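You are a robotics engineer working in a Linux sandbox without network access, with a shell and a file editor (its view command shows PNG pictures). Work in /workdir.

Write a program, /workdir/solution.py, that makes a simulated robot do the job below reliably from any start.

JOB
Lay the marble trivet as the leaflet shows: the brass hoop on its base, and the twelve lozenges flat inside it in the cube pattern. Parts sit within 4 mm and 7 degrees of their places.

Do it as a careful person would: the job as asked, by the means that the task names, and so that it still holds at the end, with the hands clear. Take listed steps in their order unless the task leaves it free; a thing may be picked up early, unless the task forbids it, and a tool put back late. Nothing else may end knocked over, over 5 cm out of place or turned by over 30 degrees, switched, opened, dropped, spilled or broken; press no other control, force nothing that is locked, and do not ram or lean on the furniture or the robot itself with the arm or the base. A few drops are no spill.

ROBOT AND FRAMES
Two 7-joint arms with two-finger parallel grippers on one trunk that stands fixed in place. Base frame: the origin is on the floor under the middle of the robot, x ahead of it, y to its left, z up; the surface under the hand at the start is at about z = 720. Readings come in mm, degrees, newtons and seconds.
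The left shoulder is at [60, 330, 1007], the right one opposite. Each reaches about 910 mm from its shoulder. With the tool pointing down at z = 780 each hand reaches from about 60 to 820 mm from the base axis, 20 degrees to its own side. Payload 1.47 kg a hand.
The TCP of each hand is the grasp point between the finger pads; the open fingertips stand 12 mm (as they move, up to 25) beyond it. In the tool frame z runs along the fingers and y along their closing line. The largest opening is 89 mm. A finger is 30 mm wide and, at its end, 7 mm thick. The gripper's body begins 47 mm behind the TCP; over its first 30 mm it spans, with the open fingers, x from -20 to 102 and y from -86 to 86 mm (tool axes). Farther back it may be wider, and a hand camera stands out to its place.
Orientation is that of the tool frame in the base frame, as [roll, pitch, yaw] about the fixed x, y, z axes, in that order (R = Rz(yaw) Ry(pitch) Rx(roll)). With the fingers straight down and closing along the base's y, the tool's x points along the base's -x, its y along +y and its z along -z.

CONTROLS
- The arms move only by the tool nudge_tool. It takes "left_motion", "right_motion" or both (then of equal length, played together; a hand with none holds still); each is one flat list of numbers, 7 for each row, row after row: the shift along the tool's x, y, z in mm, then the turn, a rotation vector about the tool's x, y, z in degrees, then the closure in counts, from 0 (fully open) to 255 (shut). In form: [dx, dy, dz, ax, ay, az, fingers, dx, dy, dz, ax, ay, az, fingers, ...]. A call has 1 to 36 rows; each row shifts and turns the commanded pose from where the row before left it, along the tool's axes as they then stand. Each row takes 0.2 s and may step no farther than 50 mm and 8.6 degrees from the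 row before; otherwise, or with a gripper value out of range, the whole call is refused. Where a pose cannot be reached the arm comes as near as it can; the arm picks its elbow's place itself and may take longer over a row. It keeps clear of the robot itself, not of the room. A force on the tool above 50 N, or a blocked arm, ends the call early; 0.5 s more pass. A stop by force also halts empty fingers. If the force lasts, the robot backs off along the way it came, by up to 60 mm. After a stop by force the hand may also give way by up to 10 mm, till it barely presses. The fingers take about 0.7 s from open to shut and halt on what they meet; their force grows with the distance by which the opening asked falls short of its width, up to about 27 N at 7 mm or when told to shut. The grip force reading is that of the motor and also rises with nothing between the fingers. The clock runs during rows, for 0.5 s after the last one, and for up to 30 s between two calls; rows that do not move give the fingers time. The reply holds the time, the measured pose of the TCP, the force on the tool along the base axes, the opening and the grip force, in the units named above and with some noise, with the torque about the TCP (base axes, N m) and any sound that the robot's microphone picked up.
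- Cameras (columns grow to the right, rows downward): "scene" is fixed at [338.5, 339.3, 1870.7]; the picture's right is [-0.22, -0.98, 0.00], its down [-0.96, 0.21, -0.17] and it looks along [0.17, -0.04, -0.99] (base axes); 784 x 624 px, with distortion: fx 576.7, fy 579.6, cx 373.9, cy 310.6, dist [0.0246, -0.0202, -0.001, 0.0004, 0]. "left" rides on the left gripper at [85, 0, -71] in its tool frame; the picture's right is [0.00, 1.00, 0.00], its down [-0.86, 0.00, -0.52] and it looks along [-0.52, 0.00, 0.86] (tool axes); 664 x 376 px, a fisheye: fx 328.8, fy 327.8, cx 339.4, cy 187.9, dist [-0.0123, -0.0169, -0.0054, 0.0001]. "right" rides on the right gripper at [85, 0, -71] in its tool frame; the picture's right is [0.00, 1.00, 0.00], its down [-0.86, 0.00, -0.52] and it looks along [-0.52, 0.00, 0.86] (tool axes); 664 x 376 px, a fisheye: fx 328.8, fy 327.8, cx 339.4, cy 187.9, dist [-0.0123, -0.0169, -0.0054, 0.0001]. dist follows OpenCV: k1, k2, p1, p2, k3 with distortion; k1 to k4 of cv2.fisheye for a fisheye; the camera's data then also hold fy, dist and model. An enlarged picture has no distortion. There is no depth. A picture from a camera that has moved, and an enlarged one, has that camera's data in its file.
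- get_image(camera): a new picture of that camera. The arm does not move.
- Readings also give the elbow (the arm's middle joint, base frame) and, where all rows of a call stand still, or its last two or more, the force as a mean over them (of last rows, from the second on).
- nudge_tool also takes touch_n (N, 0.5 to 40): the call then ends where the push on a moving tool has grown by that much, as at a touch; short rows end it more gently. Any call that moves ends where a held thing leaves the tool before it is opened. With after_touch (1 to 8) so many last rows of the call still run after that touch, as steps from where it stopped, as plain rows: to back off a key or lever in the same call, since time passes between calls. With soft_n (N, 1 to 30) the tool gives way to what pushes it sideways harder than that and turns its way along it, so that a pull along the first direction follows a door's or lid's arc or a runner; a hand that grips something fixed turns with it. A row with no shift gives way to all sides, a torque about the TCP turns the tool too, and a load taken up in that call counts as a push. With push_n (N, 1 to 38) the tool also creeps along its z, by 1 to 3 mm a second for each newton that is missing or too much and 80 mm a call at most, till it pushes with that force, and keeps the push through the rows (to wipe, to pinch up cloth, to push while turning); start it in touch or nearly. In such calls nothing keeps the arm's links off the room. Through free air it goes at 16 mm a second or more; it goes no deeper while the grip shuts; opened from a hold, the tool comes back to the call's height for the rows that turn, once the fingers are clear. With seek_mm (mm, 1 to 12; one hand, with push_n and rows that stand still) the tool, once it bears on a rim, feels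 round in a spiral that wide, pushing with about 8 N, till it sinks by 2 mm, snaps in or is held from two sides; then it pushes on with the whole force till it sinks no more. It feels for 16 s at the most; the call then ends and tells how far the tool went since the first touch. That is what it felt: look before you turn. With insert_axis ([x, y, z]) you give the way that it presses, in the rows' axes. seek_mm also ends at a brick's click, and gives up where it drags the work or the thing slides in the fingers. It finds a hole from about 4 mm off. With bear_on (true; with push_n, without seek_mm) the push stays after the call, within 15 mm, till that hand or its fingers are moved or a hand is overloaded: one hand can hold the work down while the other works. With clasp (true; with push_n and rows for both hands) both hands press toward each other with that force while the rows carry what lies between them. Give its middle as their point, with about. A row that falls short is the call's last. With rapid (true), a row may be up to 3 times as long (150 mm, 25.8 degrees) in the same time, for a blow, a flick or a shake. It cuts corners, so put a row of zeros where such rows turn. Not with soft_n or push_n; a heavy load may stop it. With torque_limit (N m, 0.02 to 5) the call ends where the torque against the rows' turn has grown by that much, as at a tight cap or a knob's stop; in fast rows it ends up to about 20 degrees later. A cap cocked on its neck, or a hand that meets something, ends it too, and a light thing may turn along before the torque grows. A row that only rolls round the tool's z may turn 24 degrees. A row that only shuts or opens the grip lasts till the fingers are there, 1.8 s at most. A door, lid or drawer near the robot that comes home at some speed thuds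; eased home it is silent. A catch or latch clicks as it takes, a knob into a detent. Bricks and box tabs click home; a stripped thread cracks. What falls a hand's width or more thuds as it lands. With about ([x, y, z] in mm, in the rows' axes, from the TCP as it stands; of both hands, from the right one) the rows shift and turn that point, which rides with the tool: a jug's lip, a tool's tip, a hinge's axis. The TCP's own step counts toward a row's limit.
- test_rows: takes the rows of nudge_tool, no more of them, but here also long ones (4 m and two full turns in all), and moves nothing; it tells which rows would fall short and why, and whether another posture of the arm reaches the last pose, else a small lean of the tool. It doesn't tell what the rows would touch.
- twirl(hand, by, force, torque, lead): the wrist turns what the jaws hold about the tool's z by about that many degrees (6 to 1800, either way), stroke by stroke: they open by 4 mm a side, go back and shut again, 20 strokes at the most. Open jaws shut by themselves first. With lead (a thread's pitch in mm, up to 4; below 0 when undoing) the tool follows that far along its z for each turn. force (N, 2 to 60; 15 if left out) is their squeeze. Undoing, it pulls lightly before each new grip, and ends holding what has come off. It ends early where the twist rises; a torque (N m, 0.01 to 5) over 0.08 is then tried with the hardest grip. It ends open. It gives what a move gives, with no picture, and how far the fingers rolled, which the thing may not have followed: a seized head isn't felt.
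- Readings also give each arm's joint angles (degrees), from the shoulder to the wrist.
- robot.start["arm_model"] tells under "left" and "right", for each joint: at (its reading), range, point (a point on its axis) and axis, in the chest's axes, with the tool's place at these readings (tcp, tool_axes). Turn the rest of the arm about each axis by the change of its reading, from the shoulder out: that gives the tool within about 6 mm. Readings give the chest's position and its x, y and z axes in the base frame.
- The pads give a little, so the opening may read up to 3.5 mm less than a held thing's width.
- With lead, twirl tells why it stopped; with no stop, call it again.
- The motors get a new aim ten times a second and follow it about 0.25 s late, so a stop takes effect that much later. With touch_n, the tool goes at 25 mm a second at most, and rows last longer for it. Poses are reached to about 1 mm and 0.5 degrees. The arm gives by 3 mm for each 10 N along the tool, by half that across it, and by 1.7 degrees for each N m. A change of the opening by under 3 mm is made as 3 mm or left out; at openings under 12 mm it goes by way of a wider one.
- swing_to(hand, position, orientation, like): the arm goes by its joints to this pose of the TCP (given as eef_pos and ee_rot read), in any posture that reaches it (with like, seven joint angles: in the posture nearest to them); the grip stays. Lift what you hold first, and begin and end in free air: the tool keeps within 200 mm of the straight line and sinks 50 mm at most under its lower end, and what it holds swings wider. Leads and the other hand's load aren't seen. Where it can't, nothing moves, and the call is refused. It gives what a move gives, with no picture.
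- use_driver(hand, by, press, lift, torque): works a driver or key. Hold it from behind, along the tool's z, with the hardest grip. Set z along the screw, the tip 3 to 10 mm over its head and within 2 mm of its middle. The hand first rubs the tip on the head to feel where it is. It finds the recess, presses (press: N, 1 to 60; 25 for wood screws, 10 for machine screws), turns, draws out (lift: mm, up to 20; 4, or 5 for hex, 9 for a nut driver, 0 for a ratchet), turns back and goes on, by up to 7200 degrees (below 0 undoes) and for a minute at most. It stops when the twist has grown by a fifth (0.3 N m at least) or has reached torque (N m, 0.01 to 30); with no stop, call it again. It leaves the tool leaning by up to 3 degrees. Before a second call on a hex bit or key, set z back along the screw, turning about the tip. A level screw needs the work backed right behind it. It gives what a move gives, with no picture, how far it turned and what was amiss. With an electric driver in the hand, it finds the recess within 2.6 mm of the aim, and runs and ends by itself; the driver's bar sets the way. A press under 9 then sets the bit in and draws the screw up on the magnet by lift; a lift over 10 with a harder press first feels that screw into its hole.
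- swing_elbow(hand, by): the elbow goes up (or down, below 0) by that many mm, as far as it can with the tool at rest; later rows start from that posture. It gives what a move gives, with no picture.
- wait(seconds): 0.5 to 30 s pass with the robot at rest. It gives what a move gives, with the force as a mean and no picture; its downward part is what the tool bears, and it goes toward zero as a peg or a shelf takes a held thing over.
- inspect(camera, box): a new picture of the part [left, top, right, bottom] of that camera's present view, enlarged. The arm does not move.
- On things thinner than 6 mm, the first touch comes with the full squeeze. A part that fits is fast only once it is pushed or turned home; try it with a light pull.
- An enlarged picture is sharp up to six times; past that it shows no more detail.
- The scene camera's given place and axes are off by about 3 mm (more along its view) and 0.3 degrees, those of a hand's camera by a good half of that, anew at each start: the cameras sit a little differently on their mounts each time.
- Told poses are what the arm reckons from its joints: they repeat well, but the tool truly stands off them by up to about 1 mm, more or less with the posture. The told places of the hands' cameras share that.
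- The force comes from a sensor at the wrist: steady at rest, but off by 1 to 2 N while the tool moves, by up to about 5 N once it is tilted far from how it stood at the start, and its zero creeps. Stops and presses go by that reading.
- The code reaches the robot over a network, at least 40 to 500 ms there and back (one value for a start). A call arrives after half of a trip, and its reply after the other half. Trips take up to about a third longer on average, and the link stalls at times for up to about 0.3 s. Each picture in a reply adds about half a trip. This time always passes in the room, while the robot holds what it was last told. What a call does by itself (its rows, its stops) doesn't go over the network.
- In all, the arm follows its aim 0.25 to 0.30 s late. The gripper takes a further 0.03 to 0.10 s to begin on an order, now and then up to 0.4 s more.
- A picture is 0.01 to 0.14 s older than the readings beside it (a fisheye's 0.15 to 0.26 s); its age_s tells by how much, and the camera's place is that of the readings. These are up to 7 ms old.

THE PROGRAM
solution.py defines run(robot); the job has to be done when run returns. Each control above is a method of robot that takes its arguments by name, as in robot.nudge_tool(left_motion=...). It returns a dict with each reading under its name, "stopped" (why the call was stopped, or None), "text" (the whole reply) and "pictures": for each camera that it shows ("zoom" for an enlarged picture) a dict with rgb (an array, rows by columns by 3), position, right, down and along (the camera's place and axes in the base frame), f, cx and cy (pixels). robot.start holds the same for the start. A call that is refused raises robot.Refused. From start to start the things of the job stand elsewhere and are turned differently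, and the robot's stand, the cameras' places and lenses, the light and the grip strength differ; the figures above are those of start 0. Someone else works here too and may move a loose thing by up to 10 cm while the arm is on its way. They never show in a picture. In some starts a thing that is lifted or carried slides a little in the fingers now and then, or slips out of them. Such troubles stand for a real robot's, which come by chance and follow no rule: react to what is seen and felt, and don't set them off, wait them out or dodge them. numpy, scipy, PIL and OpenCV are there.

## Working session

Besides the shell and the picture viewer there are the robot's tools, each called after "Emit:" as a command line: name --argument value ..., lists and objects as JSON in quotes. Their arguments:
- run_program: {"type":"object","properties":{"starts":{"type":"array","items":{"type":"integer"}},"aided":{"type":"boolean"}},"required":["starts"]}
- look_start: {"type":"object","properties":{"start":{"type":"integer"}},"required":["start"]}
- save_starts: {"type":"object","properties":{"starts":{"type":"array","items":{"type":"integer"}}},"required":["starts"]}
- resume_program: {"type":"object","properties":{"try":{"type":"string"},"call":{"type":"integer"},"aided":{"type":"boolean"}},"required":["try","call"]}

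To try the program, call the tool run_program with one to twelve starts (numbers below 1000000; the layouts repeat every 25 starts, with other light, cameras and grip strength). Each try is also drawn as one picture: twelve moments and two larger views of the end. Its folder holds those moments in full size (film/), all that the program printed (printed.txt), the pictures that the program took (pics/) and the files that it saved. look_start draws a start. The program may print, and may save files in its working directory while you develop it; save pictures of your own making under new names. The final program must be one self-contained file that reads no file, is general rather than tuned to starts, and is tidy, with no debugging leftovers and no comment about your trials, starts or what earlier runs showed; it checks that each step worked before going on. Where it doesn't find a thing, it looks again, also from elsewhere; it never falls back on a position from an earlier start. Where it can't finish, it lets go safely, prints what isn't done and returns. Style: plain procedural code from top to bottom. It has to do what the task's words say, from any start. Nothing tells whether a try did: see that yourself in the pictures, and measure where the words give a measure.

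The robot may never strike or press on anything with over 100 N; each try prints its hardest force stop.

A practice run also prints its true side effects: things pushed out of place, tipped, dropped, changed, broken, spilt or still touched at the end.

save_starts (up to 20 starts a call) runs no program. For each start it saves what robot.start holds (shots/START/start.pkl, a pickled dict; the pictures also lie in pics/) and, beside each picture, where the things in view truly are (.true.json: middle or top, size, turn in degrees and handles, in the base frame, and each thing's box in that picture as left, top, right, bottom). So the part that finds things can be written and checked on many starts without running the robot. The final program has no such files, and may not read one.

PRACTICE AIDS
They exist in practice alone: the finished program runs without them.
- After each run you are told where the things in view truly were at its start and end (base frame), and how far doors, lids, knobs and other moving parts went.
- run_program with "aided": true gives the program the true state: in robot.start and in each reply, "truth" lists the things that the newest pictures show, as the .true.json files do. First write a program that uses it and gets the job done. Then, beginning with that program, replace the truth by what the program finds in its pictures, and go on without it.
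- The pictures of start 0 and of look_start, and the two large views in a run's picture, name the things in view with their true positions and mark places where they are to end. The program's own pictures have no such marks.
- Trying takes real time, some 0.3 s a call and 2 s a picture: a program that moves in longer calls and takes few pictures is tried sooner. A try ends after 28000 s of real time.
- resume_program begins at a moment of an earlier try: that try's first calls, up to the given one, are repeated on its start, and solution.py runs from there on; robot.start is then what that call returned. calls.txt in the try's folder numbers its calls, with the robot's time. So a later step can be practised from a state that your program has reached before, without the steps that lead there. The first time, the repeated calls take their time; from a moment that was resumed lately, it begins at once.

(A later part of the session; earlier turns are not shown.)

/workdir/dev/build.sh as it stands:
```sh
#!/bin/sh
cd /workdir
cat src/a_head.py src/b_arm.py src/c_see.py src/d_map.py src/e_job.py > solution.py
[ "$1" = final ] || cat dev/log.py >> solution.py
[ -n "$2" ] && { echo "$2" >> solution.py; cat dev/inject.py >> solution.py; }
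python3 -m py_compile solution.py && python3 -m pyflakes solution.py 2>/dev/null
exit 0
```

```bash
cd /workdir && sed -n 330,660p src/e_job.py
```

```text
        raise Setback("the trivet is not as it was left")
    state["trivet"] = frame(*pose[:2, 3], state["table"] + BASE_LEDGE, yaw_of(pose))


def measure_laid(picture, cells, doubt):
    """Note where the lozenges of these cells lie; those that aren't found count as not laid."""
    for k in cells:
        others = placed(trivet_shape(k), state["trivet"])["solids"]
        tile, share = fit(picture, TILE_TOP, state["trivet"] @ state["laid"][k],
                          leeway(doubt, 1.3 * doubt), others)
        tile = seen_from(state["trivet"], tile)
        state["laid"][k] = frame(*tile[:2, 3], FLOOR, yaw_of(tile))
        if share < 0.3:
            del state["laid"][k]
            raise Setback("a laid lozenge is not in its place")


def inspect_trivet(doubt=2.0):
    """Look the whole trivet over and note how its parts lie. Returns the picture."""
    picture = look_from_above(state["trivet"], 100)
    measure_trivet(picture, 3)
    measure_laid(picture, list(state["laid"]), doubt)
    return picture


def shift_laid(k, goal):
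    """Slide a laid lozenge toward the goal (in the hoop's frame), and see where it went."""
    pose = state["laid"].pop(k)
    drag(state["trivet"] @ pose, state["trivet"] @ goal)
    state["laid"][k] = goal
    inspect_trivet(2 + 0.1 * offset(pose, k))


def straighten():
    """Slide the laid lozenges that are out of line back to their cells."""
    for attempt in range(4):
        k = max(state["laid"], key=lambda k: offset(state["laid"][k], k), default=None)
        if k is None or offset(state["laid"][k], k) < 2.2:
            return
        shift_laid(k, cell(k))


def widen(k):
    """Slide the neighbours that crowd an empty cell away from it."""
    space = outline(cell(k), rhombus(TILE_HALF))
    for other in laid_neighbours(k):
        if gap_between(space, outline(state["laid"][other], rhombus(TILE_HALF))) < 0.6:
            away = (cell(other) - cell(k))[:3, 3]
            shift_laid(other, moved(cell(other), away / np.linalg.norm(away)))


def best_place(k):
    """The cell's pose, shifted and turned so that the joints to its neighbours come out even."""
    solids, rows, slack = trivet_shape()["solids"], [], []
    corners = outline(cell(k), rhombus(TILE_HALF), 5)
    for a, b, normal in zip(corners, np.roll(corners, -1, axis=0), side_normals(corners[:, :2])):
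        for point in (0.75 * a + 0.25 * b, 0.25 * a + 0.75 * b):
            joint = min((solid[:, :3] @ point + solid[:, 3]).max() for solid in solids)
            rows.append([*normal, np.cross(point - cell(k)[:3, 3], [*normal, 0])[2]])
            slack.append(joint - 0.7 if joint < 3 else 0)
    x, y, turn = np.linalg.lstsq(rows, slack, rcond=None)[0]
    return moved(cell(k), (x, y, 0), (0, 0, np.degrees(turn)))


def measure_held_tile(picture):
    """Note how the lozenge sits in the fingers, where it may have slid. Returns its pose."""
    tile, share = measure_held(picture, [0.4, 0.3, 0.25, 0.1, 0.25, 0.25])
    slid, slid_share = measure_held(picture, [3, 0.3, 2, 0.1, 4, 0.25])
    if slid_share > share + 0.05:
        tile, share = slid, slid_share
    grip = state["held"]["grip"] = seen_from(measured(), tile)
    if share < 0.42 or tilt_of(grip) > 4:
        raise Setback("a lozenge has slid in the fingers")
    return tile


def insert_tile(k):
    """Carry the held lozenge over its cell and lower it in, as far as the fingers can follow."""
    target = best_place(k)
    over = easiest([at_height(tool_for(state["trivet"] @ target @ frame(0, 0, 0, turn)),
                              state["table"] + CRUISE) for turn in (0, 180)], TILE_WIDE)
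    if over is None:
        raise Setback("a cell can't be reached")
    travel(over)
    for x, y in ((0, 0), (0.6, 0), (-0.6, 0), (0, 0.6), (0, -0.6)):
        for radius, doubt, height in ((85, 1.5, 4), (55, 0.5, 1.5)):
            picture = look_at(state["trivet"] @ target, radius)
            tile = measure_held_tile(picture)
            measure_trivet(picture, doubt, placed(TILE, tile)["solids"])
            place = nearest_yaw(state["trivet"] @ target, yaw_of(tile), 180)
            settle(tool_for(raised(place, TILE_HIGH + height)) @ frame(x, y, 0), 0.3 * height)
        feel_down(min(headroom(measured(), TILE_WIDE, TILE_WIDE + 12),
                      (measured() - tool_for(place))[2, 3]))
        if (measured() - tool_for(place))[2, 3] < TILE_HIGH - 2:
            return
        glide(raised(state["aim"], 10))
    state["crowded"] = k
    raise Setback("a lozenge does not go into its cell")


def press_home(k):
    """Feel whether a lozenge lies flat in the cell; one that stands a little proud is pressed down."""
    for attempt in range(2):
        height = touch_top(state["trivet"] @ cell(k), 9)
        if 1 < height < 8:
            glide(raised(state["aim"], -height), 0.8, touch_n=10)
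        rise()
        if height < 1:
            return height > -2.5
    return False


def lay_tile():
    """Lay the leaflet's next lozenge, or bring one within easy reach for it."""
    k = open_cells()[0]
    parts = [part for part in state["loose"] if part["colour"] == CELLS[k][0]]
    if not parts:
        raise Setback(f"no {CELLS[k][0]} lozenge is in sight")
    part = min(parts, key=lambda part: apart(part["pose"], state["trivet"]))
    state["loose"] = [other for other in state["loose"] if other is not part]
    tile = at_height(part["pose"], state["table"])
    grasp, state["doubtful"] = best_grasp(tile), tile
    if grasp is None:
        goal = toward(tile, free_spot(tile, 34))
        drag(tile, goal)
        state["loose"].append(dict(part, pose=goal))
        return
    take_tile(tile, grasp)
    state["doubtful"] = None
    if tilt_of(grasp) > 1:
        state["loose"].append(dict(part, pose=set_down()))
        return
    insert_tile(k)
    let_go()
    if not press_home(k):
        raise Setback("a lozenge does not lie flat in its cell")
    set_fingers(VIEW_GAP)
    picture = look_at(state["trivet"] @ cell(k), 75)
    state["laid"][k] = cell(k)
    measure_trivet(picture, 0.5)
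    measure_laid(picture, [k], 1)
    measure_laid(picture, laid_neighbours(k), 0.6)
    straighten()


def colours_are_right(picture):
    """Whether the green cells look greener than the rest, and the white ones lighter than the black."""
    tones = [tones_of(picture, state["trivet"] @ cell(k)) for k in range(len(CELLS))]
    white, green, black = np.reshape(tones, (3, 4, 3))
    return (green[:, 2].min() > np.r_[white, black][:, 2].max()
            and white[:, 0].min() > np.median(black[:, 0])
            and black[:, 0].max() < np.median(white[:, 0]))


# ---------------------------------------------------------------- lozenges gone astray

def find_stray(place, radius):
    """Look round a place for a lozenge that isn't accounted for. Returns its rough pose, or None."""
    picture = look_from_above(place, radius + 40, (90, 0, 140)[state["surveys"] % 3], 160)
    known = [placed(trivet_shape(tile=TILE), state["trivet"]),
             placed(BASE, raised(state["trivet"], -BASE_LEDGE))]
    for part in state["loose"]:
        if apart(part["pose"], place) < radius + 50:
            known.append(placed(TILE, fit(picture, TILE, part["pose"], leeway(3, 4))[0]))
    stray, share = unknown_outline(picture, place[:3, 3] + [0, 0, 16], radius, joined(known))
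    return stray if share > 0.3 else None


def lift_off(stray, lowest):
    """Take a lozenge that rests on something, by either pair of sides in turn, and set it down."""
    grasp = easiest(side_grasps(stray)[state["fetches"] // 2 % 2::2], 54)
    if grasp is None:
        raise Setback("a fallen lozenge can't be reached")
    set_fingers(54)
    travel(raised(grasp, 14))
    depth = min(headroom(state["aim"], 30, 54), state["aim"][2, 3] - finger_length(30) - lowest)
    if feel_down(depth, 1.5):
        glide(raised(state["aim"], 2))
    set_fingers(22)
    if not holding():
        raise Setback("a fallen lozenge was not caught")
    state["held"] = {"shape": TILE, "grip": seen_from(measured(), at_height(stray, lowest - 6))}
    glide(raised(state["aim"], 25), 8)
    set_down()


def belongs_inside(picture, tile):
    """Whether a lozenge seen flat in the hoop has room there, and the colour of the present step."""
    space = outline(seen_from(state["trivet"], tile), rhombus(TILE_HALF - 2.5))
    around = outline(state["trivet"], np.vstack([hexagon(90), hexagon(100)]), -BASE_LEDGE)
    table = np.median(sample(picture, project(picture, around)), axis=0)
    gaps = [gap_between(space, outline(pose, rhombus(TILE_HALF))) for pose in state["laid"].values()]
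    colour = colour_of(tones_of(picture, tile) - table)
    return min(gaps, default=1) > 0 and colour == CELLS[open_cells()[0]][0]


def nearest_cell(tile):
    return min(open_cells(), key=lambda k: offset(seen_from(state["trivet"], tile), k))


def sort_in(stray):
    """Count a lozenge that lies flat in the hoop as laid, or take it out. False if it is no stray."""
    picture = look_from_above(state["trivet"], 110)
    tile, share = fit(picture, TILE_TOP, stray, leeway(3.5, 4),
                      placed(trivet_shape(), state["trivet"])["solids"])
    if share < 0.35 or not belongs_inside(picture, tile):
        return False
    pose, grasp, k = seen_from(state["trivet"], tile), best_grasp(tile), nearest_cell(tile)
    if grasp is None or offset(pose, k) < 8:
        state["laid"][k] = pose
        straighten()
    else:
        take_tile(tile, grasp)
        set_down()
    return True


def fetch_stray(stray):
    """Feel how a stray lozenge lies, then slide it or lift it, by turns. False if none is there."""
    inside = apart(stray, state["trivet"]) < HOOP_INNER
    flat = at_height(stray, state["table"] + BASE_HIGH * inside)
    height = touch_top(flat, 32 - BASE_HIGH * inside)
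    if height < -2.5 or inside and height < 1:
        rise()
        return height > -2.5 and sort_in(flat)
    state["fetches"] += 1
    if height > 1 and state["fetches"] % 2 == inside:
        rise()
        lift_off(raised(flat, height), flat[2, 3] + min(height, TILE_HIGH) + 0.8)
    elif inside:
        slide(flat, state["trivet"] @ cell(nearest_cell(flat)))
    else:
        slide(flat, toward(flat, free_spot(flat, 34)), push_n=5)
    return True


def recover_stray(lost_at):
    """Fetch one lozenge that lies neither free on the table nor in its cell. False if none is found."""
    places = [(raised(state["trivet"], FLOOR), 115)] + [(blot, 50) for blot in state["blots"]]
    for place, radius in sorted(places, key=lambda entry: apart(entry[0], lost_at))[:4]:
        stray = find_stray(place, radius)
        if stray is not None and fetch_stray(stray):
            return True
    return any(fetch_stray(state["trivet"] @ cell(k)) for k in open_cells())


# ---------------------------------------------------------------- the job

def take_stock():
    """With an empty hand, find out where everything lies, and set right what a setback left."""
    lost_at, tries_left = state["aim"], 6
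    empty_hand()
    while True:
        survey()
        if not state["calibrated"]:
            calibrate()
        if state["trivet"] is None:
            return
        inspect_trivet()
        if min(colour_counts()) >= 4:
            state["fetches"] = 0
            break
        if tries_left <= 0:
            break
        tries_left -= 1 if recover_stray(lost_at) else 3
    straighten()
    if state["crowded"] is not None:
        k, state["crowded"] = state["crowded"], None
        widen(k)


def do_the_job():
    """Go on from wherever the job stands to its end, and check the whole."""
    if not state["ready"]:
        get_ready()
        state["ready"] = True
    take_stock()
    if state["trivet"] is None:
        lay_hoop()
    for step in range(4 * len(CELLS)):
        if len(state["laid"]) == len(CELLS):
            return colours_are_right(inspect_trivet())
        lay_tile()
    raise Setback("the lozenges can't be brought within reach")


def run(robot):
    state.update(robot=robot, reading=robot.start, gap=FULL_GAP, table=720.0, surveys=0, held=None,
                 leaflet=None, base=None, hoop=None, trivet=None, loose=[], blots=[], laid={},
                 calibrated=False, crowded=None, doubtful=None, fetches=0, ready=False)
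    state["shoulder"] = forward_kinematics(robot.start["left_joint angles"])[1][0]
    state["aim"] = measured()
    state["camera mount"] = seen_from(measured(), camera_pose(robot.start["pictures"]["left"]))
    state["camera error"] = np.zeros(3)
    done, most_laid, in_vain = None, 0, 0
    while done is None and in_vain < 10:
        try:
            done = do_the_job()
        except (Setback, ValueError, cv2.error) as setback:
            print("Setback:", setback)
            in_vain = 0 if len(state["laid"]) > most_laid else in_vain + 1
            most_laid = max(most_laid, len(state["laid"]))
    for attempt in range(3):
        try:
            if attempt and holding():
                feel_down(state["aim"][2, 3] - state["table"] - 15, 1.5)
                let_go()
            empty_hand()
            travel(at_height(inboard(state["aim"], 100), state["table"] + 220))
            break
        except Setback as setback:
            print("Setback:", setback)
    if done:
        print("The trivet is laid.")
    elif done is not None:
        print("Not done: all cells are filled, but their colours don't look like the leaflet's.")
    else:
        print("Not done:", "the hoop is not on the base," * (state["trivet"] is None),
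              len(CELLS) - len(state["laid"]), "lozenges are not laid.")
```

```bash
cd /workdir && for r in 026_start125 026_start119 026_start121 026_start104; do echo "== $r"; dev/story.sh $r; done
```

```text
== 026_start125
S12 
p13 SETBACK the hoop is not seated S12 I0 I1 I2 I3 I4 shift_laid2 slide I5 set_down I6 set_down I7 I8 set_down I9 shift_laid5 slide shift_laid9 slide I10 slide set_down I11
== 026_start119
S12 
p10 SETBACK the hoop has slid in the fingers set_down S12 I0 I1 set_down I2 I3 I4 I5 I6 
p47 SETBACK  : SLIP; the comm S5 p53?0.27 fetch (622 300 731 -59) h=-0.1 sort_in True S5 set_down I7 I8 
p65 SETBACK  : SLIP; the comm S4 I8 I9 I10 I11
== 026_start121
S12 I0 I1 I2 
p24 SETBACK  in row 1 : SLIP; S9 p30?0.65 fetch (637 330 737 0) h=-0.3 sort_in True S8 p37?0.22 p38?0.6 fetch (685 486 725 84) h=-0.6 slide S9 I3 I4 I5 I6 set_down I7 I8 I9 
p69 SETBACK  : SLIP; the comm S3 slide I9 I10 h=6.2 h=6.3 
p81 SETBACK a lozenge does not lie flat in its cell S1 p87?0.18 fetch (657 298 731 60) h=6.1 lift_off 
p87 SETBACK a fallen lozenge was not caught S1 p93?0.2 fetch (656 298 731 59) h=-0.4 sort_in True shift_laid6 slide S1 set_down I11
== 026_start104
S12 I0 I1 I2 
p22 SETBACK  : SLIP; the comm S9 p28?0.25 fetch (638 329 731 -0) h=-inf fetch (569 330 731 -0) h=-inf S9 p34?0.23 fetch (638 329 731 -0) h=-inf fetch (569 330 731 -0) h=-inf S9 
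p40 SETBACK a lozenge is not where it was seen S8 p46?0.68 fetch (583 185 725 144) h=9.5 slide S9 p52?0.48 fetch (545 204 725 140) h=10.0 lift_off 
p52 SETBACK a fallen lozenge was not caught 
p52 SETBACK  in row 3 : SLIP; S10 I2 slide set_down I3 
p63 SETBACK  : SLIP; the comm S9 I3 I4 set_down I5 I6 set_down I7 I8 shift_laid7 slide I9 I10 set_down I11
```

```bash
cd /workdir && grep -n "" runs/026_start125/log.txt | sed -n 1,90p | cut -c1-200
```

```text
1:[3 p0 10s] >> take_stock
2:[5 p0 12s] >> survey
3:[22 p4 28s] << survey ('(798.00 310.00 720.00 yaw 0.00 tilt 0.00)', '(602.00 334.00 720.00 yaw 32.00 tilt 0.00)', '(416.00 572.00 720.00 yaw 48.00 tilt 0.00)', 'g650,-92 w598,182 g484,202 w596,666 g
4:[22 p4 28s] >> calibrate
5:[27 p5 37s] fit calibrate BASE (605.70 330.32 717.13 yaw 30.05 tilt 0.00) d [ 3.7  -3.68 -2.87] [-0.    0.   -1.95] share 0.62
6:[31 p6 44s] fit calibrate BASE (604.70 329.59 717.15 yaw 30.07 tilt 0.00) d [ 2.7  -4.41 -2.85] [ 0.   -0.   -1.93] share 0.61
7:[35 p6 51s] STOP nudge_tool stopped in row 9 (left hand): the force on the tool changed by as much as was asked; the commanded pose now li [-0.2, -0.2, 0.5]
8:[35 p6 51s]    feel_down aim [605.2  329.95 756.7 ] off [-0.2  -0.15  0.  ] [-0.   0.1 -0. ] F [-0.2, -0.2, 0.5]
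9:[36 p6 52s] STOP nudge_tool stopped in row 3 (left hand): the force on the tool changed by as much as was asked; the commanded pose now li [-0.2, -0.2, 0.4]
10:[36 p6 52s]    feel_down aim [605.2  329.95 756.7 ] off [-0.1  -0.15  0.  ] [-0.   0.1 -0. ] F [-0.2, -0.2, 0.4]
11:[36 p6 52s] << calibrate (array([-0.37, -0.5 , -3.26]), np.float64(720.407038628262))
12:[36 p6 52s] >> lay_hoop
13:[43 p7 61s] fit take_hoop HOOP (415.92 568.94 720.89 yaw 49.45 tilt 0.31) d [-0.08 -3.06  0.89] [0.04 0.31 1.45] share 0.77
14:[46 p8 65s] fit take_hoop HOOP (415.62 568.79 720.62 yaw 49.52 tilt 0.36) d [-0.3  -0.15 -0.27] [-0.22  0.    0.07] share 0.75
15:[46 p8 65s] >> take (469.87 522.70 747.12 yaw 49.52 tilt 0.36) 24 (1, 7)
16:[48 p8 68s] settled in 0 [-0.07  0.1  -0.12] [ 0.25 -0.09  0.08]
17:[50 p8 72s] << take (3.1, 25.5, [-0.03, -0.09, 0.0])
18:[53 p9 74s] fit measure_held HOOP (415.19 568.12 770.97 yaw 49.79 tilt 1.09) d [-0.54  0.05 -1.69] [-0.98 -0.18  0.19] share 0.67
19:[53 p9 74s] fit measure_held HOOP (415.18 568.12 770.92 yaw 49.78 tilt 1.06) d [-0.55  0.05 -1.74] [-0.95 -0.22  0.18] share 0.67
20:[59 p10 81s] fit measure_held HOOP (604.57 329.45 772.55 yaw 30.38 tilt 0.44) d [-0.31  0.   -0.01] [ 0.31 -0.23  0.1 ] share 0.67
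21:[59 p10 81s] fit measure_held HOOP (604.56 329.47 772.51 yaw 30.37 tilt 0.45) d [-0.32  0.02 -0.05] [ 0.32 -0.25  0.09] share 0.67
22:[59 p10 81s] fit lay_hoop BASE (603.88 330.77 720.41 yaw 30.07 tilt 0.00) d [-1.32  0.82 -0.  ] [-0. -0. -0.] share 0.53
23:[60 p10 83s]    settle aim [640.   269.26 771.89] off [ 0.1  -0.36 -0.19] [ 0.09 -0.05  0.23] F [0.1, 0.2, -1.5]
24:[60 p10 83s] settled in 1 [ 0.07 -0.18 -0.19] [ 0.14 -0.39  0.02]
25:[62 p11 84s] fit measure_held HOOP (603.94 330.65 744.48 yaw 30.11 tilt 0.64) d [-0.07 -0.05 -0.04] [-0.55  0.15  0.02] share 0.70
26:[62 p11 84s] fit measure_held HOOP (603.95 330.63 744.59 yaw 30.12 tilt 0.69) d [-0.07 -0.08  0.06] [-0.62  0.24  0.03] share 0.70
27:[62 p11 84s] fit lay_hoop BASE (604.26 330.81 720.41 yaw 30.09 tilt 0.00) d [0.38 0.04 0.  ] [0.   0.   0.02] share 0.65
28:[63 p11 86s]    settle aim [640.52 269.19 764.04] off [-0.42 -0.09  0.56] [-0.08  0.01  0.25] F [0.3, -0.3, -1.5]
29:[63 p11 86s] settled in 1 [-0.41  0.17  0.35] [-0.12 -0.02  0.02]
30:[65 p12 87s] fit measure_held HOOP (604.09 330.30 737.56 yaw 30.14 tilt 0.22) d [-0.02 -0.35  0.05] [-0.1  -0.01  0.03] share 0.75
31:[65 p12 87s] fit measure_held HOOP (604.08 330.32 737.50 yaw 30.13 tilt 0.18) d [-0.02 -0.33 -0.01] [-0.06 -0.06  0.02] share 0.74
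32:[65 p12 87s] fit lay_hoop BASE (603.87 330.81 720.41 yaw 30.00 tilt 0.00) d [-0.39 -0.01  0.  ] [ 0.   -0.   -0.08] share 0.59
33:[66 p12 88s]    settle aim [640.19 269.52 761.13] off [-0.19 -0.12  0.27] [ 0.04 -0.24 -0.12] F [0.2, -0.4, -1.1]
34:[66 p12 88s] settled in 1 [ 0.12  0.27 -0.19] [ 0.12 -0.24 -0.37]
35:[67 p12 90s] STOP nudge_tool stopped in row 6 (left hand): the force on the tool changed by as much as was asked; the commanded pose now li [0.3, 0.1, 0.3]
36:[67 p12 90s]    feel_down aim [640.19 269.52 759.3 ] off [ 0.01 -0.22  0.  ] [ 0.08 -0.1  -0.12] F [0.3, 0.1, 0.3]
37:[68 p12 91s] STOP nudge_tool stopped in row 3 (left hand): the force on the tool changed by as much as was asked; the commanded pose now li [0.3, 0.3, 0.4]
38:[68 p12 91s]    feel_down aim [640.19 269.52 759.3 ] off [ 0.01 -0.32  0.  ] [ 0.08 -0.1  -0.12] F [0.3, 0.3, 0.4]
39:[68 p12 91s] >> let_go
40:[75 p13 100s] fit hoop_is_seated HOOP (605.02 331.36 731.00 yaw 29.17 tilt 2.26) d [1.15 0.55 3.59] [-2.08  0.89 -0.82] share 0.82
41:[75 p13 100s] SETBACK in lay_hoop the hoop is not seated
42:[75 p13 100s] >> take_stock
43:[77 p13 102s] >> survey
44:[96 p17 123s] << survey ('(800.00 310.00 720.41 yaw 0.00 tilt 0.00)', '(603.87 330.81 720.41 yaw 30.00 tilt 0.00)', '(606.00 330.00 720.41 yaw 28.00 tilt 0.00)', 'g482,200 w498,92 g710,122 w596,180
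45:[96 p17 123s] >> lay_hoop
46:[101 p18 131s] fit hoop_is_seated HOOP (605.02 331.49 730.85 yaw 29.18 tilt 2.28) d [1.15 0.68 3.44] [-2.08  0.93 -0.8 ] share 0.80
47:[104 p19 134s] fit take_hoop HOOP (605.08 331.39 730.74 yaw 29.18 tilt 2.27) d [-0.92  1.39 10.34] [-2.08  0.89  1.2 ] share 0.80
48:[107 p20 138s] fit take_hoop HOOP (604.72 331.30 730.92 yaw 29.27 tilt 2.37) d [-0.36 -0.1   0.18] [-0.21 -0.3   0.1 ] share 0.74
49:[107 p20 138s] >> take (639.79 270.37 759.68 yaw 29.27 tilt 2.37) 24 (1, 7)
50:[109 p20 141s] settled in 0 [-0.19  0.43 -0.28] [ 0.17 -0.04 -0.17]
51:[111 p20 144s] << take (3.1, 25.2, [-0.09, -0.07, 0.0])
52:[114 p21 146s] fit measure_held HOOP (604.94 331.74 768.68 yaw 29.37 tilt 2.85) d [-0.15 -0.6  -1.95] [-0.77 -0.27  0.28] share 0.69
53:[114 p21 146s] fit measure_held HOOP (604.92 331.77 768.55 yaw 29.27 tilt 2.73) d [-0.15 -0.56 -2.08] [-0.7  -0.39  0.18] share 0.68
54:[119 p22 150s] fit measure_held HOOP (602.93 330.77 772.35 yaw 30.08 tilt 0.16) d [-0.39  0.56  0.34] [ 0.15  0.02 -0.08] share 0.67
55:[119 p22 150s] fit measure_held HOOP (602.90 330.81 772.31 yaw 30.13 tilt 0.13) d [-0.4   0.61  0.29] [ 0.16  0.05 -0.02] share 0.67
56:[119 p22 150s] fit lay_hoop BASE (604.16 330.41 720.41 yaw 29.98 tilt 0.00) d [ 0.3 -0.4  0. ] [ 0.    0.   -0.02] share 0.54
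57:[120 p22 152s]    settle aim [640.43 268.83 771.85] off [ 0.07 -0.03 -0.85] [-0.32  0.16 -0.2 ] F [0.0, -0.1, -1.4]
58:[120 p22 152s] settled in 1 [ 0.34  0.18 -0.67] [-0.25  0.4  -0.35]
59:[122 p23 153s] fit measure_held HOOP (605.06 331.14 744.79 yaw 29.71 tilt 0.42) d [ 0.44 -0.07  0.  ] [-0.54  0.16  0.07] share 0.71
60:[122 p23 153s] fit measure_held HOOP (605.06 331.13 744.78 yaw 29.70 tilt 0.41) d [ 0.44 -0.07 -0.01] [-0.53  0.15  0.07] share 0.71
61:[122 p23 153s] fit lay_hoop BASE (603.22 331.92 720.41 yaw 30.23 tilt 0.00) d [-0.94  1.51 -0.  ] [-0.   -0.    0.25] share 0.70
62:[123 p23 155s]    settle aim [639.09 269.75 764.15] off [ 0.41 -0.05  0.05] [-0.02  0.14 -0.12] F [0.1, 0.0, -1.5]
63:[123 p23 155s] settled in 1 [ 0.44 -0.12  0.2 ] [-0.11  0.09  0.08]
64:[125 p24 156s] fit measure_held HOOP (603.60 331.59 737.35 yaw 30.22 tilt 0.13) d [-0.13  0.07  0.11] [-0.05 -0.07 -0.08] share 0.73
65:[125 p24 156s] fit measure_held HOOP (603.60 331.59 737.34 yaw 30.22 tilt 0.13) d [-0.12  0.08  0.11] [-0.05 -0.07 -0.09] share 0.73
66:[125 p24 156s] fit lay_hoop BASE (603.36 331.43 720.41 yaw 29.94 tilt 0.01) d [ 0.14 -0.48 -0.  ] [-0.   -0.   -0.29] share 0.62
67:[126 p24 157s]    settle aim [638.55 269.36 761.58] off [-0.15  0.34 -0.28] [-0.15  0.14  0.06] F [0.0, -0.2, -1.4]
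68:[127 p24 158s]    settle aim [639.32 268.86 763.61] off [ 0.48  0.64 -0.71] [ 0.13  0.03 -0.26] F [-0.1, 0.0, -1.6]
69:[128 p24 158s]    settle aim [639.32 268.86 761.61] off [ 0.48  0.64 -0.31] [ 0.08  0.12 -0.16] F [0.0, -0.1, -1.5]
70:[129 p24 159s]    settle aim [638.68 268.57 763.64] off [-0.08 -0.27 -0.54] [ 0.19 -0.09  0.11] F [-0.2, 0.0, -1.8]
71:[130 p24 160s]    settle aim [638.68 268.57 761.64] off [ 0.02 -0.07 -0.44] [ 0.14 -0.    0.11] F [-0.3, 0.0, -1.7]
72:[131 p24 161s]    settle aim [639.14 269.27 763.76] off [ 0.46  0.73 -0.46] [ 0.02  0.   -0.01] F [0.2, 0.1, -1.6]
73:[132 p24 162s]    settle aim [639.14 269.27 761.76] off [-0.24  0.13 -0.16] [-0.02 -0.13  0.09] F [-0.2, -0.2, -1.7]
74:[132 p24 162s] settled in 7 [-0.26  0.19  0.27] [-0.16 -0.13 -0.02]
75:[133 p24 164s] STOP nudge_tool stopped in row 7 (left hand): the force on the tool changed by as much as was asked; the commanded pose now li [-0.5, 0.1, 0.2]
76:[133 p24 164s]    feel_down aim [639.14 269.27 759.3 ] off [-0.04  0.13  0.  ] [-0.07 -0.05  0.09] F [-0.5, 0.1, 0.2]
77:[134 p24 165s] STOP nudge_tool stopped in row 2 (left hand): the force on the tool changed by as much as was asked; the commanded pose now li [-0.2, 0.1, 0.1]
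78:[134 p24 165s]    feel_down aim [639.14 269.27 759.3 ] off [0.06 0.03 0.  ] [-0.07 -0.05  0.09] F [-0.2, 0.1, 0.1]
79:[134 p24 165s] >> let_go
80:[141 p25 174s] fit hoop_is_seated HOOP (605.19 329.84 727.86 yaw 30.43 tilt 0.36) d [ 1.83 -1.6   0.46] [0.22 0.29 0.49] share 0.73
81:[141 p25 174s] >> lay_tile
82:[146 p26 179s] fit take_tile TILE (598.88 178.63 720.51 yaw 11.18 tilt 0.00) d [ 2.88 -1.37  0.11] [-0.    0.    1.18] share 0.59
83:[146 p26 179s] >> take (598.89 178.63 750.50 yaw 41.18 tilt 0.00) 47.96 (31.46, 36.96)
84:[149 p26 183s]    settle aim [598.47 178.36 753.2 ] off [ 0.53 -0.46  0.1 ] [-0.23 -0.35 -0.06] F [-0.1, 0.0, 0.0]
85:[150 p26 184s]    settle aim [598.47 178.36 751.2 ] off [ 0.03 -0.26 -0.4 ] [-0.22 -0.2  -0.06] F [-0.3, 0.0, -0.1]
86:[151 p26 184s]    settle aim [598.86 178.89 752.9 ] off [-0.16  0.31 -0.1 ] [-0.07 -0.07  0.17] F [-0.2, -0.2, 0.2]
87:[152 p26 185s]    settle aim [598.86 178.89 750.9 ] off [-0.16  0.11 -0.2 ] [-0.07 -0.07  0.17] F [-0.2, -0.2, 0.2]
88:[152 p26 185s] settled in 4 [-0.19  0.37  0.2 ] [0.15 0.13 0.22]
89:[154 p26 188s] << take (33.9, 27.7, [-0.01, 0.02, 0.0])
90:[154 p26 188s] >> insert_tile 0
```

```bash
cd /workdir && dev/build.sh final && wc -l solution.py && grep -n -i -E "start ?[0-9]|trial|run [0-9]|debug|open\(|truth|pickle|TODO" solution.py; awk 'length>105' solution.py | wc -l; cp solution.py dev/final_v3.py; md5sum solution.py
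```

```text
1392 solution.py
0
5e43a85206605805c1179e38b58f0d0d  solution.py
```

Emit:
run_program --starts '[210,211,214,215,216,217]' --aided false

```text
start 210: the program ran to its end; ended at 914 s after 713 calls; force stops 0; side effects: none; picture: runs/027_start210/film.png
truly, at the start (base frame, mm): brass hoop middle [461.0, 590.0, 726.0], turned 18.0 degrees; marble lozenge middle [787.0, -28.0, 725.0], turned -136.0 degrees; marble lozenge middle [571.0, 104.0, 725.0], turned -113.0 degrees; marble lozenge middle [380.0, -12.0, 725.0], turned -118.0 degrees; marble lozenge middle [454.0, 420.0, 725.0], turned -17.0 degrees; marble lozenge middle [700.0, 189.0, 725.0], turned -5.0 degrees; marble lozenge middle [732.0, 472.0, 725.0], turned -68.0 degrees; marble lozenge middle [608.0, -19.0, 725.0], turned -56.0 degrees; marble lozenge middle [732.0, 318.0, 725.0], turned -65.0 degrees; marble lozenge middle [704.0, 19.0, 725.0], turned -97.0 degrees; marble lozenge middle [640.0, 503.0, 725.0], turned 173.0 degrees; marble lozenge middle [368.0, 337.0, 725.0], turned -110.0 degrees; marble lozenge middle [523.0, -4.0, 725.0], turned -88.0 degrees; trivet base middle [605.0, 330.0, 726.0], turned -90.0 degrees
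truly, at the end (base frame, mm): brass hoop middle [605.0, 330.0, 733.0], turned -30.0 degrees; marble lozenge middle [588.0, 360.0, 737.0], turned -61.0 degrees; marble lozenge middle [639.0, 331.0, 737.0], turned 179.0 degrees; marble lozenge middle [554.0, 361.0, 737.0], turned -121.0 degrees; marble lozenge middle [658.0, 359.0, 737.0], turned -60.0 degrees; marble lozenge middle [605.0, 390.0, 737.0], turned -1.0 degrees; marble lozenge middle [586.0, 300.0, 737.0], turned -120.0 degrees; marble lozenge middle [571.0, 331.0, 737.0], turned 0.0 degrees; marble lozenge middle [623.0, 361.0, 737.0], turned -121.0 degrees; marble lozenge middle [552.0, 300.0, 737.0], turned -60.0 degrees; marble lozenge middle [605.0, 269.0, 737.0], turned 180.0 degrees; marble lozenge middle [657.0, 301.0, 737.0], turned -120.0 degrees; marble lozenge middle [623.0, 301.0, 737.0], turned -60.0 degrees; trivet base middle [605.0, 330.0, 726.0], turned -90.0 degrees; leaflet middle [889.0, 310.0, 853.0], turned -90.0 degrees
Setback: a lozenge does not lie flat in its cell
Setback: a fallen lozenge was not caught
The trivet is laid.

start 211: the program ran to its end; ended at 1033 s after 820 calls; force stops 0; side effects: none; picture: runs/027_start211/film.png
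truly, at the start (base frame, mm): brass hoop middle [457.0, 549.0, 726.0], turned -88.0 degrees; marble lozenge middle [415.0, 209.0, 725.0], turned 42.0 degrees; marble lozenge middle [279.0, 112.0, 725.0], turned 71.0 degrees; marble lozenge middle [609.0, -80.0, 725.0], turned 23.0 degrees; marble lozenge middle [418.0, 330.0, 725.0], turned -77.0 degrees; marble lozenge middle [343.0, 2.0, 725.0], turned 12.0 degrees; marble lozenge middle [650.0, 531.0, 725.0], turned -64.0 degrees; marble lozenge middle [456.0, 107.0, 725.0], turned 110.0 degrees; marble lozenge middle [741.0, 357.0, 725.0], turned -72.0 degrees; marble lozenge middle [719.0, 116.0, 725.0], turned 2.0 degrees; marble lozenge middle [736.0, 632.0, 725.0], turned 136.0 degrees; marble lozenge middle [562.0, 110.0, 725.0], turned -105.0 degrees; marble lozenge middle [618.0, -2.0, 725.0], turned -8.0 degrees; trivet base middle [605.0, 330.0, 726.0], turned -90.0 degrees
truly, at the end (base frame, mm): brass hoop middle [605.0, 330.0, 733.0], turned -90.0 degrees; marble lozenge middle [552.0, 301.0, 737.0], turned 120.0 degrees; marble lozenge middle [639.0, 332.0, 737.0], turned -1.0 degrees; marble lozenge middle [554.0, 362.0, 737.0], turned 59.0 degrees; marble lozenge middle [657.0, 361.0, 737.0], turned -60.0 degrees; marble lozenge middle [571.0, 331.0, 737.0], turned 0.0 degrees; marble lozenge middle [586.0, 301.0, 737.0], turned -120.0 degrees; marble lozenge middle [606.0, 391.0, 737.0], turned 180.0 degrees; marble lozenge middle [623.0, 361.0, 737.0], turned -120.0 degrees; marble lozenge middle [622.0, 300.0, 737.0], turned -61.0 degrees; marble lozenge middle [605.0, 269.0, 737.0], turned 180.0 degrees; marble lozenge middle [656.0, 301.0, 737.0], turned -120.0 degrees; marble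 lozenge middle [589.0, 361.0, 737.0], turned -60.0 degrees; trivet base middle [605.0, 330.0, 726.0], turned -90.0 degrees; leaflet middle [889.0, 310.0, 853.0], turned -90.0 degrees
Setback: a lozenge does not lie flat in its cell
Setback: a fallen lozenge was not caught
Setback: a lozenge does not lie flat in its cell
The trivet is laid.

start 214: the program ran to its end; ended at 1081 s after 684 calls; force stops 0; side effects: none; picture: runs/027_start214/film.png
truly, at the start (base frame, mm): brass hoop middle [568.0, 624.0, 726.0], turned 137.0 degrees; marble lozenge middle [393.0, 146.0, 725.0], turned -80.0 degrees; marble lozenge middle [534.0, 445.0, 725.0], turned -104.0 degrees; marble lozenge middle [744.0, 125.0, 725.0], turned 95.0 degrees; marble lozenge middle [600.0, 234.0, 725.0], turned -29.0 degrees; marble lozenge middle [482.0, 348.0, 725.0], turned 78.0 degrees; marble lozenge middle [799.0, 451.0, 725.0], turned -74.0 degrees; marble lozenge middle [447.0, -29.0, 725.0], turned 101.0 degrees; marble lozenge middle [800.0, 739.0, 725.0], turned 82.0 degrees; marble lozenge middle [633.0, -1.0, 725.0], turned -39.0 degrees; marble lozenge middle [747.0, 609.0, 725.0], turned -20.0 degrees; marble lozenge middle [772.0, 220.0, 725.0], turned 179.0 degrees; marble lozenge middle [526.0, 133.0, 725.0], turned -164.0 degrees; trivet base middle [655.0, 380.0, 726.0], turned -90.0 degrees
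truly, at the end (base frame, mm): brass hoop middle [655.0, 380.0, 733.0], turned 90.0 degrees; marble lozenge middle [673.0, 351.0, 737.0], turned -60.0 degrees; marble lozenge middle [655.0, 439.0, 737.0], turned -179.0 degrees; marble lozenge middle [708.0, 351.0, 737.0], turned -119.0 degrees; marble lozenge middle [708.0, 410.0, 737.0], turned -59.0 degrees; marble lozenge middle [656.0, 320.0, 737.0], turned -1.0 degrees; marble lozenge middle [672.0, 410.0, 737.0], turned 60.0 degrees; marble lozenge middle [621.0, 380.0, 737.0], turned -180.0 degrees; marble lozenge middle [604.0, 409.0, 737.0], turned 61.0 degrees; marble lozenge middle [638.0, 410.0, 737.0], turned -60.0 degrees; marble lozenge middle [691.0, 381.0, 737.0], turned 1.0 degrees; marble lozenge middle [638.0, 350.0, 737.0], turned -120.0 degrees; marble lozenge middle [604.0, 351.0, 737.0], turned -60.0 degrees; trivet base middle [655.0, 380.0, 726.0], turned -90.0 degrees; leaflet middle [945.0, 380.0, 853.0], turned -89.0 degrees
Setback: stopped (left hand): the held thing left the tool; the commanded pose is now the measured one
The trivet is laid.

start 215: the program ran to its end; ended at 942 s after 738 calls; force stops 0; side effects: none; picture: runs/027_start215/film.png
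truly, at the start (base frame, mm): brass hoop middle [415.0, 438.0, 726.0], turned 111.0 degrees; marble lozenge middle [603.0, -19.0, 725.0], turned -115.0 degrees; marble lozenge middle [342.0, 165.0, 725.0], turned -28.0 degrees; marble lozenge middle [763.0, -56.0, 725.0], turned 180.0 degrees; marble lozenge middle [677.0, 2.0, 725.0], turned 92.0 degrees; marble lozenge middle [526.0, 134.0, 725.0], turned 81.0 degrees; marble lozenge middle [621.0, 544.0, 725.0], turned 73.0 degrees; marble lozenge middle [385.0, 77.0, 725.0], turned -35.0 degrees; marble lozenge middle [439.0, 246.0, 725.0], turned 69.0 degrees; marble lozenge middle [729.0, 131.0, 725.0], turned 52.0 degrees; marble lozenge middle [767.0, 663.0, 725.0], turned -68.0 degrees; marble lozenge middle [734.0, 295.0, 725.0], turned -10.0 degrees; marble lozenge middle [435.0, -46.0, 725.0], turned 168.0 degrees; trivet base middle [605.0, 330.0, 726.0], turned -90.0 degrees
truly, at the end (base frame, mm): brass hoop middle [606.0, 330.0, 733.0], turned 90.0 degrees; marble lozenge middle [623.0, 301.0, 737.0], turned -60.0 degrees; marble lozenge middle [606.0, 270.0, 737.0], turned 1.0 degrees; marble lozenge middle [555.0, 360.0, 737.0], turned -120.0 degrees; marble lozenge middle [554.0, 299.0, 737.0], turned 120.0 degrees; marble lozenge middle [606.0, 391.0, 737.0], turned 0.0 degrees; marble lozenge middle [658.0, 302.0, 737.0], turned 61.0 degrees; marble lozenge middle [641.0, 331.0, 737.0], turned 0.0 degrees; marble lozenge middle [589.0, 300.0, 737.0], turned 60.0 degrees; marble lozenge middle [657.0, 361.0, 737.0], turned -60.0 degrees; marble lozenge middle [571.0, 330.0, 737.0], turned 180.0 degrees; marble lozenge middle [623.0, 361.0, 737.0], turned -120.0 degrees; marble lozenge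 middle [589.0, 361.0, 737.0], turned -60.0 degrees; trivet base middle [605.0, 330.0, 726.0], turned -90.0 degrees; leaflet middle [896.0, 304.0, 853.0], turned -90.0 degrees
Setback: stopped (left hand): the held thing left the tool; the commanded pose is now the measured one
Setback: stopped (left hand): the held thing left the tool; the commanded pose is now the measured one
The trivet is laid.

start 216: the program ran to its end; ended at 775 s after 629 calls; force stops 0; side effects: none; picture: runs/027_start216/film.png
truly, at the start (base frame, mm): brass hoop middle [644.0, 670.0, 726.0], turned 155.0 degrees; marble lozenge middle [695.0, 78.0, 725.0], turned -165.0 degrees; marble lozenge middle [581.0, -75.0, 725.0], turned 46.0 degrees; marble lozenge middle [770.0, -47.0, 725.0], turned -144.0 degrees; marble lozenge middle [559.0, 120.0, 725.0], turned -90.0 degrees; marble lozenge middle [378.0, 115.0, 725.0], turned 116.0 degrees; marble lozenge middle [528.0, 501.0, 725.0], turned 91.0 degrees; marble lozenge middle [456.0, -89.0, 725.0], turned -69.0 degrees; marble lozenge middle [736.0, 404.0, 725.0], turned 132.0 degrees; marble lozenge middle [433.0, 309.0, 725.0], turned 156.0 degrees; marble lozenge middle [706.0, 499.0, 725.0], turned 124.0 degrees; marble lozenge middle [712.0, 205.0, 725.0], turned 177.0 degrees; marble lozenge middle [482.0, 85.0, 725.0], turned -49.0 degrees; trivet base middle [605.0, 330.0, 726.0], turned -90.0 degrees
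truly, at the end (base frame, mm): brass hoop middle [606.0, 330.0, 733.0], turned 150.0 degrees; marble lozenge middle [623.0, 301.0, 737.0], turned -60.0 degrees; marble lozenge middle [641.0, 330.0, 737.0], turned 0.0 degrees; marble lozenge middle [554.0, 360.0, 737.0], turned -120.0 degrees; marble lozenge middle [555.0, 301.0, 737.0], turned -59.0 degrees; marble lozenge middle [606.0, 270.0, 737.0], turned 180.0 degrees; marble lozenge middle [658.0, 300.0, 737.0], turned 60.0 degrees; marble lozenge middle [571.0, 331.0, 737.0], turned 1.0 degrees; marble lozenge middle [624.0, 361.0, 737.0], turned 60.0 degrees; marble lozenge middle [658.0, 360.0, 737.0], turned 120.0 degrees; marble lozenge middle [606.0, 390.0, 737.0], turned 0.0 degrees; marble lozenge middle [589.0, 301.0, 737.0], turned -119.0 degrees; marble lozenge middle [589.0, 360.0, 737.0], turned -59.0 degrees; trivet base middle [605.0, 330.0, 726.0], turned -90.0 degrees; leaflet middle [895.0, 291.0, 853.0], turned -91.0 degrees
The trivet is laid.

start 217: the program ran to its end; ended at 753 s after 596 calls; force stops 0; side effects: none; picture: runs/027_start217/film.png
truly, at the start (base frame, mm): brass hoop middle [531.0, 560.0, 726.0], turned 17.0 degrees; marble lozenge middle [643.0, 186.0, 725.0], turned 100.0 degrees; marble lozenge middle [448.0, 72.0, 725.0], turned 77.0 degrees; marble lozenge middle [682.0, -36.0, 725.0], turned 81.0 degrees; marble lozenge middle [384.0, 289.0, 725.0], turned 169.0 degrees; marble lozenge middle [739.0, 165.0, 725.0], turned 176.0 degrees; marble lozenge middle [735.0, 455.0, 725.0], turned -160.0 degrees; marble lozenge middle [345.0, -9.0, 725.0], turned -144.0 degrees; marble lozenge middle [750.0, 308.0, 725.0], turned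 -81.0 degrees; marble lozenge middle [600.0, -31.0, 725.0], turned 17.0 degrees; marble lozenge middle [695.0, 549.0, 725.0], turned 99.0 degrees; marble lozenge middle [477.0, 269.0, 725.0], turned -167.0 degrees; marble lozenge middle [528.0, 175.0, 725.0], turned -12.0 degrees; trivet base middle [605.0, 330.0, 726.0], turned -90.0 degrees
truly, at the end (base frame, mm): brass hoop middle [606.0, 330.0, 733.0], turned -30.0 degrees; marble lozenge middle [658.0, 361.0, 737.0], turned 120.0 degrees; marble lozenge middle [641.0, 331.0, 737.0], turned 1.0 degrees; marble lozenge middle [555.0, 361.0, 737.0], turned -120.0 degrees; marble lozenge middle [623.0, 300.0, 737.0], turned 120.0 degrees; marble lozenge middle [607.0, 270.0, 737.0], turned 180.0 degrees; marble lozenge middle [658.0, 301.0, 737.0], turned -119.0 degrees; marble lozenge middle [572.0, 330.0, 737.0], turned 180.0 degrees; marble lozenge middle [589.0, 300.0, 737.0], turned -121.0 degrees; marble lozenge middle [590.0, 361.0, 737.0], turned 120.0 degrees; marble lozenge middle [606.0, 390.0, 737.0], turned 0.0 degrees; marble lozenge middle [624.0, 360.0, 737.0], turned -120.0 degrees; marble lozenge middle [555.0, 300.0, 737.0], turned -61.0 degrees; trivet base middle [605.0, 330.0, 726.0], turned -90.0 degrees; leaflet middle [891.0, 279.0, 853.0], turned -90.0 degrees
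The trivet is laid.
```

```bash
cd /workdir && ls runs/027_start210 | head -20; ls runs/027_start210/film; cat runs/027_start210/printed.txt; grep -l "truly" -r runs/027_start210 2>/dev/null | head
```

```text
calls.txt
film
film.png
pics
printed.txt
solution.py
00_0s.png
01_34s.png
02_71s.png
03_118s.png
04_167s.png
05_232s.png
06_321s.png
07_440s.png
08_572s.png
09_703s.png
10_823s.png
11_914s.png
Setback: a lozenge does not lie flat in its cell
Setback: a fallen lozenge was not caught
The trivet is laid.
```

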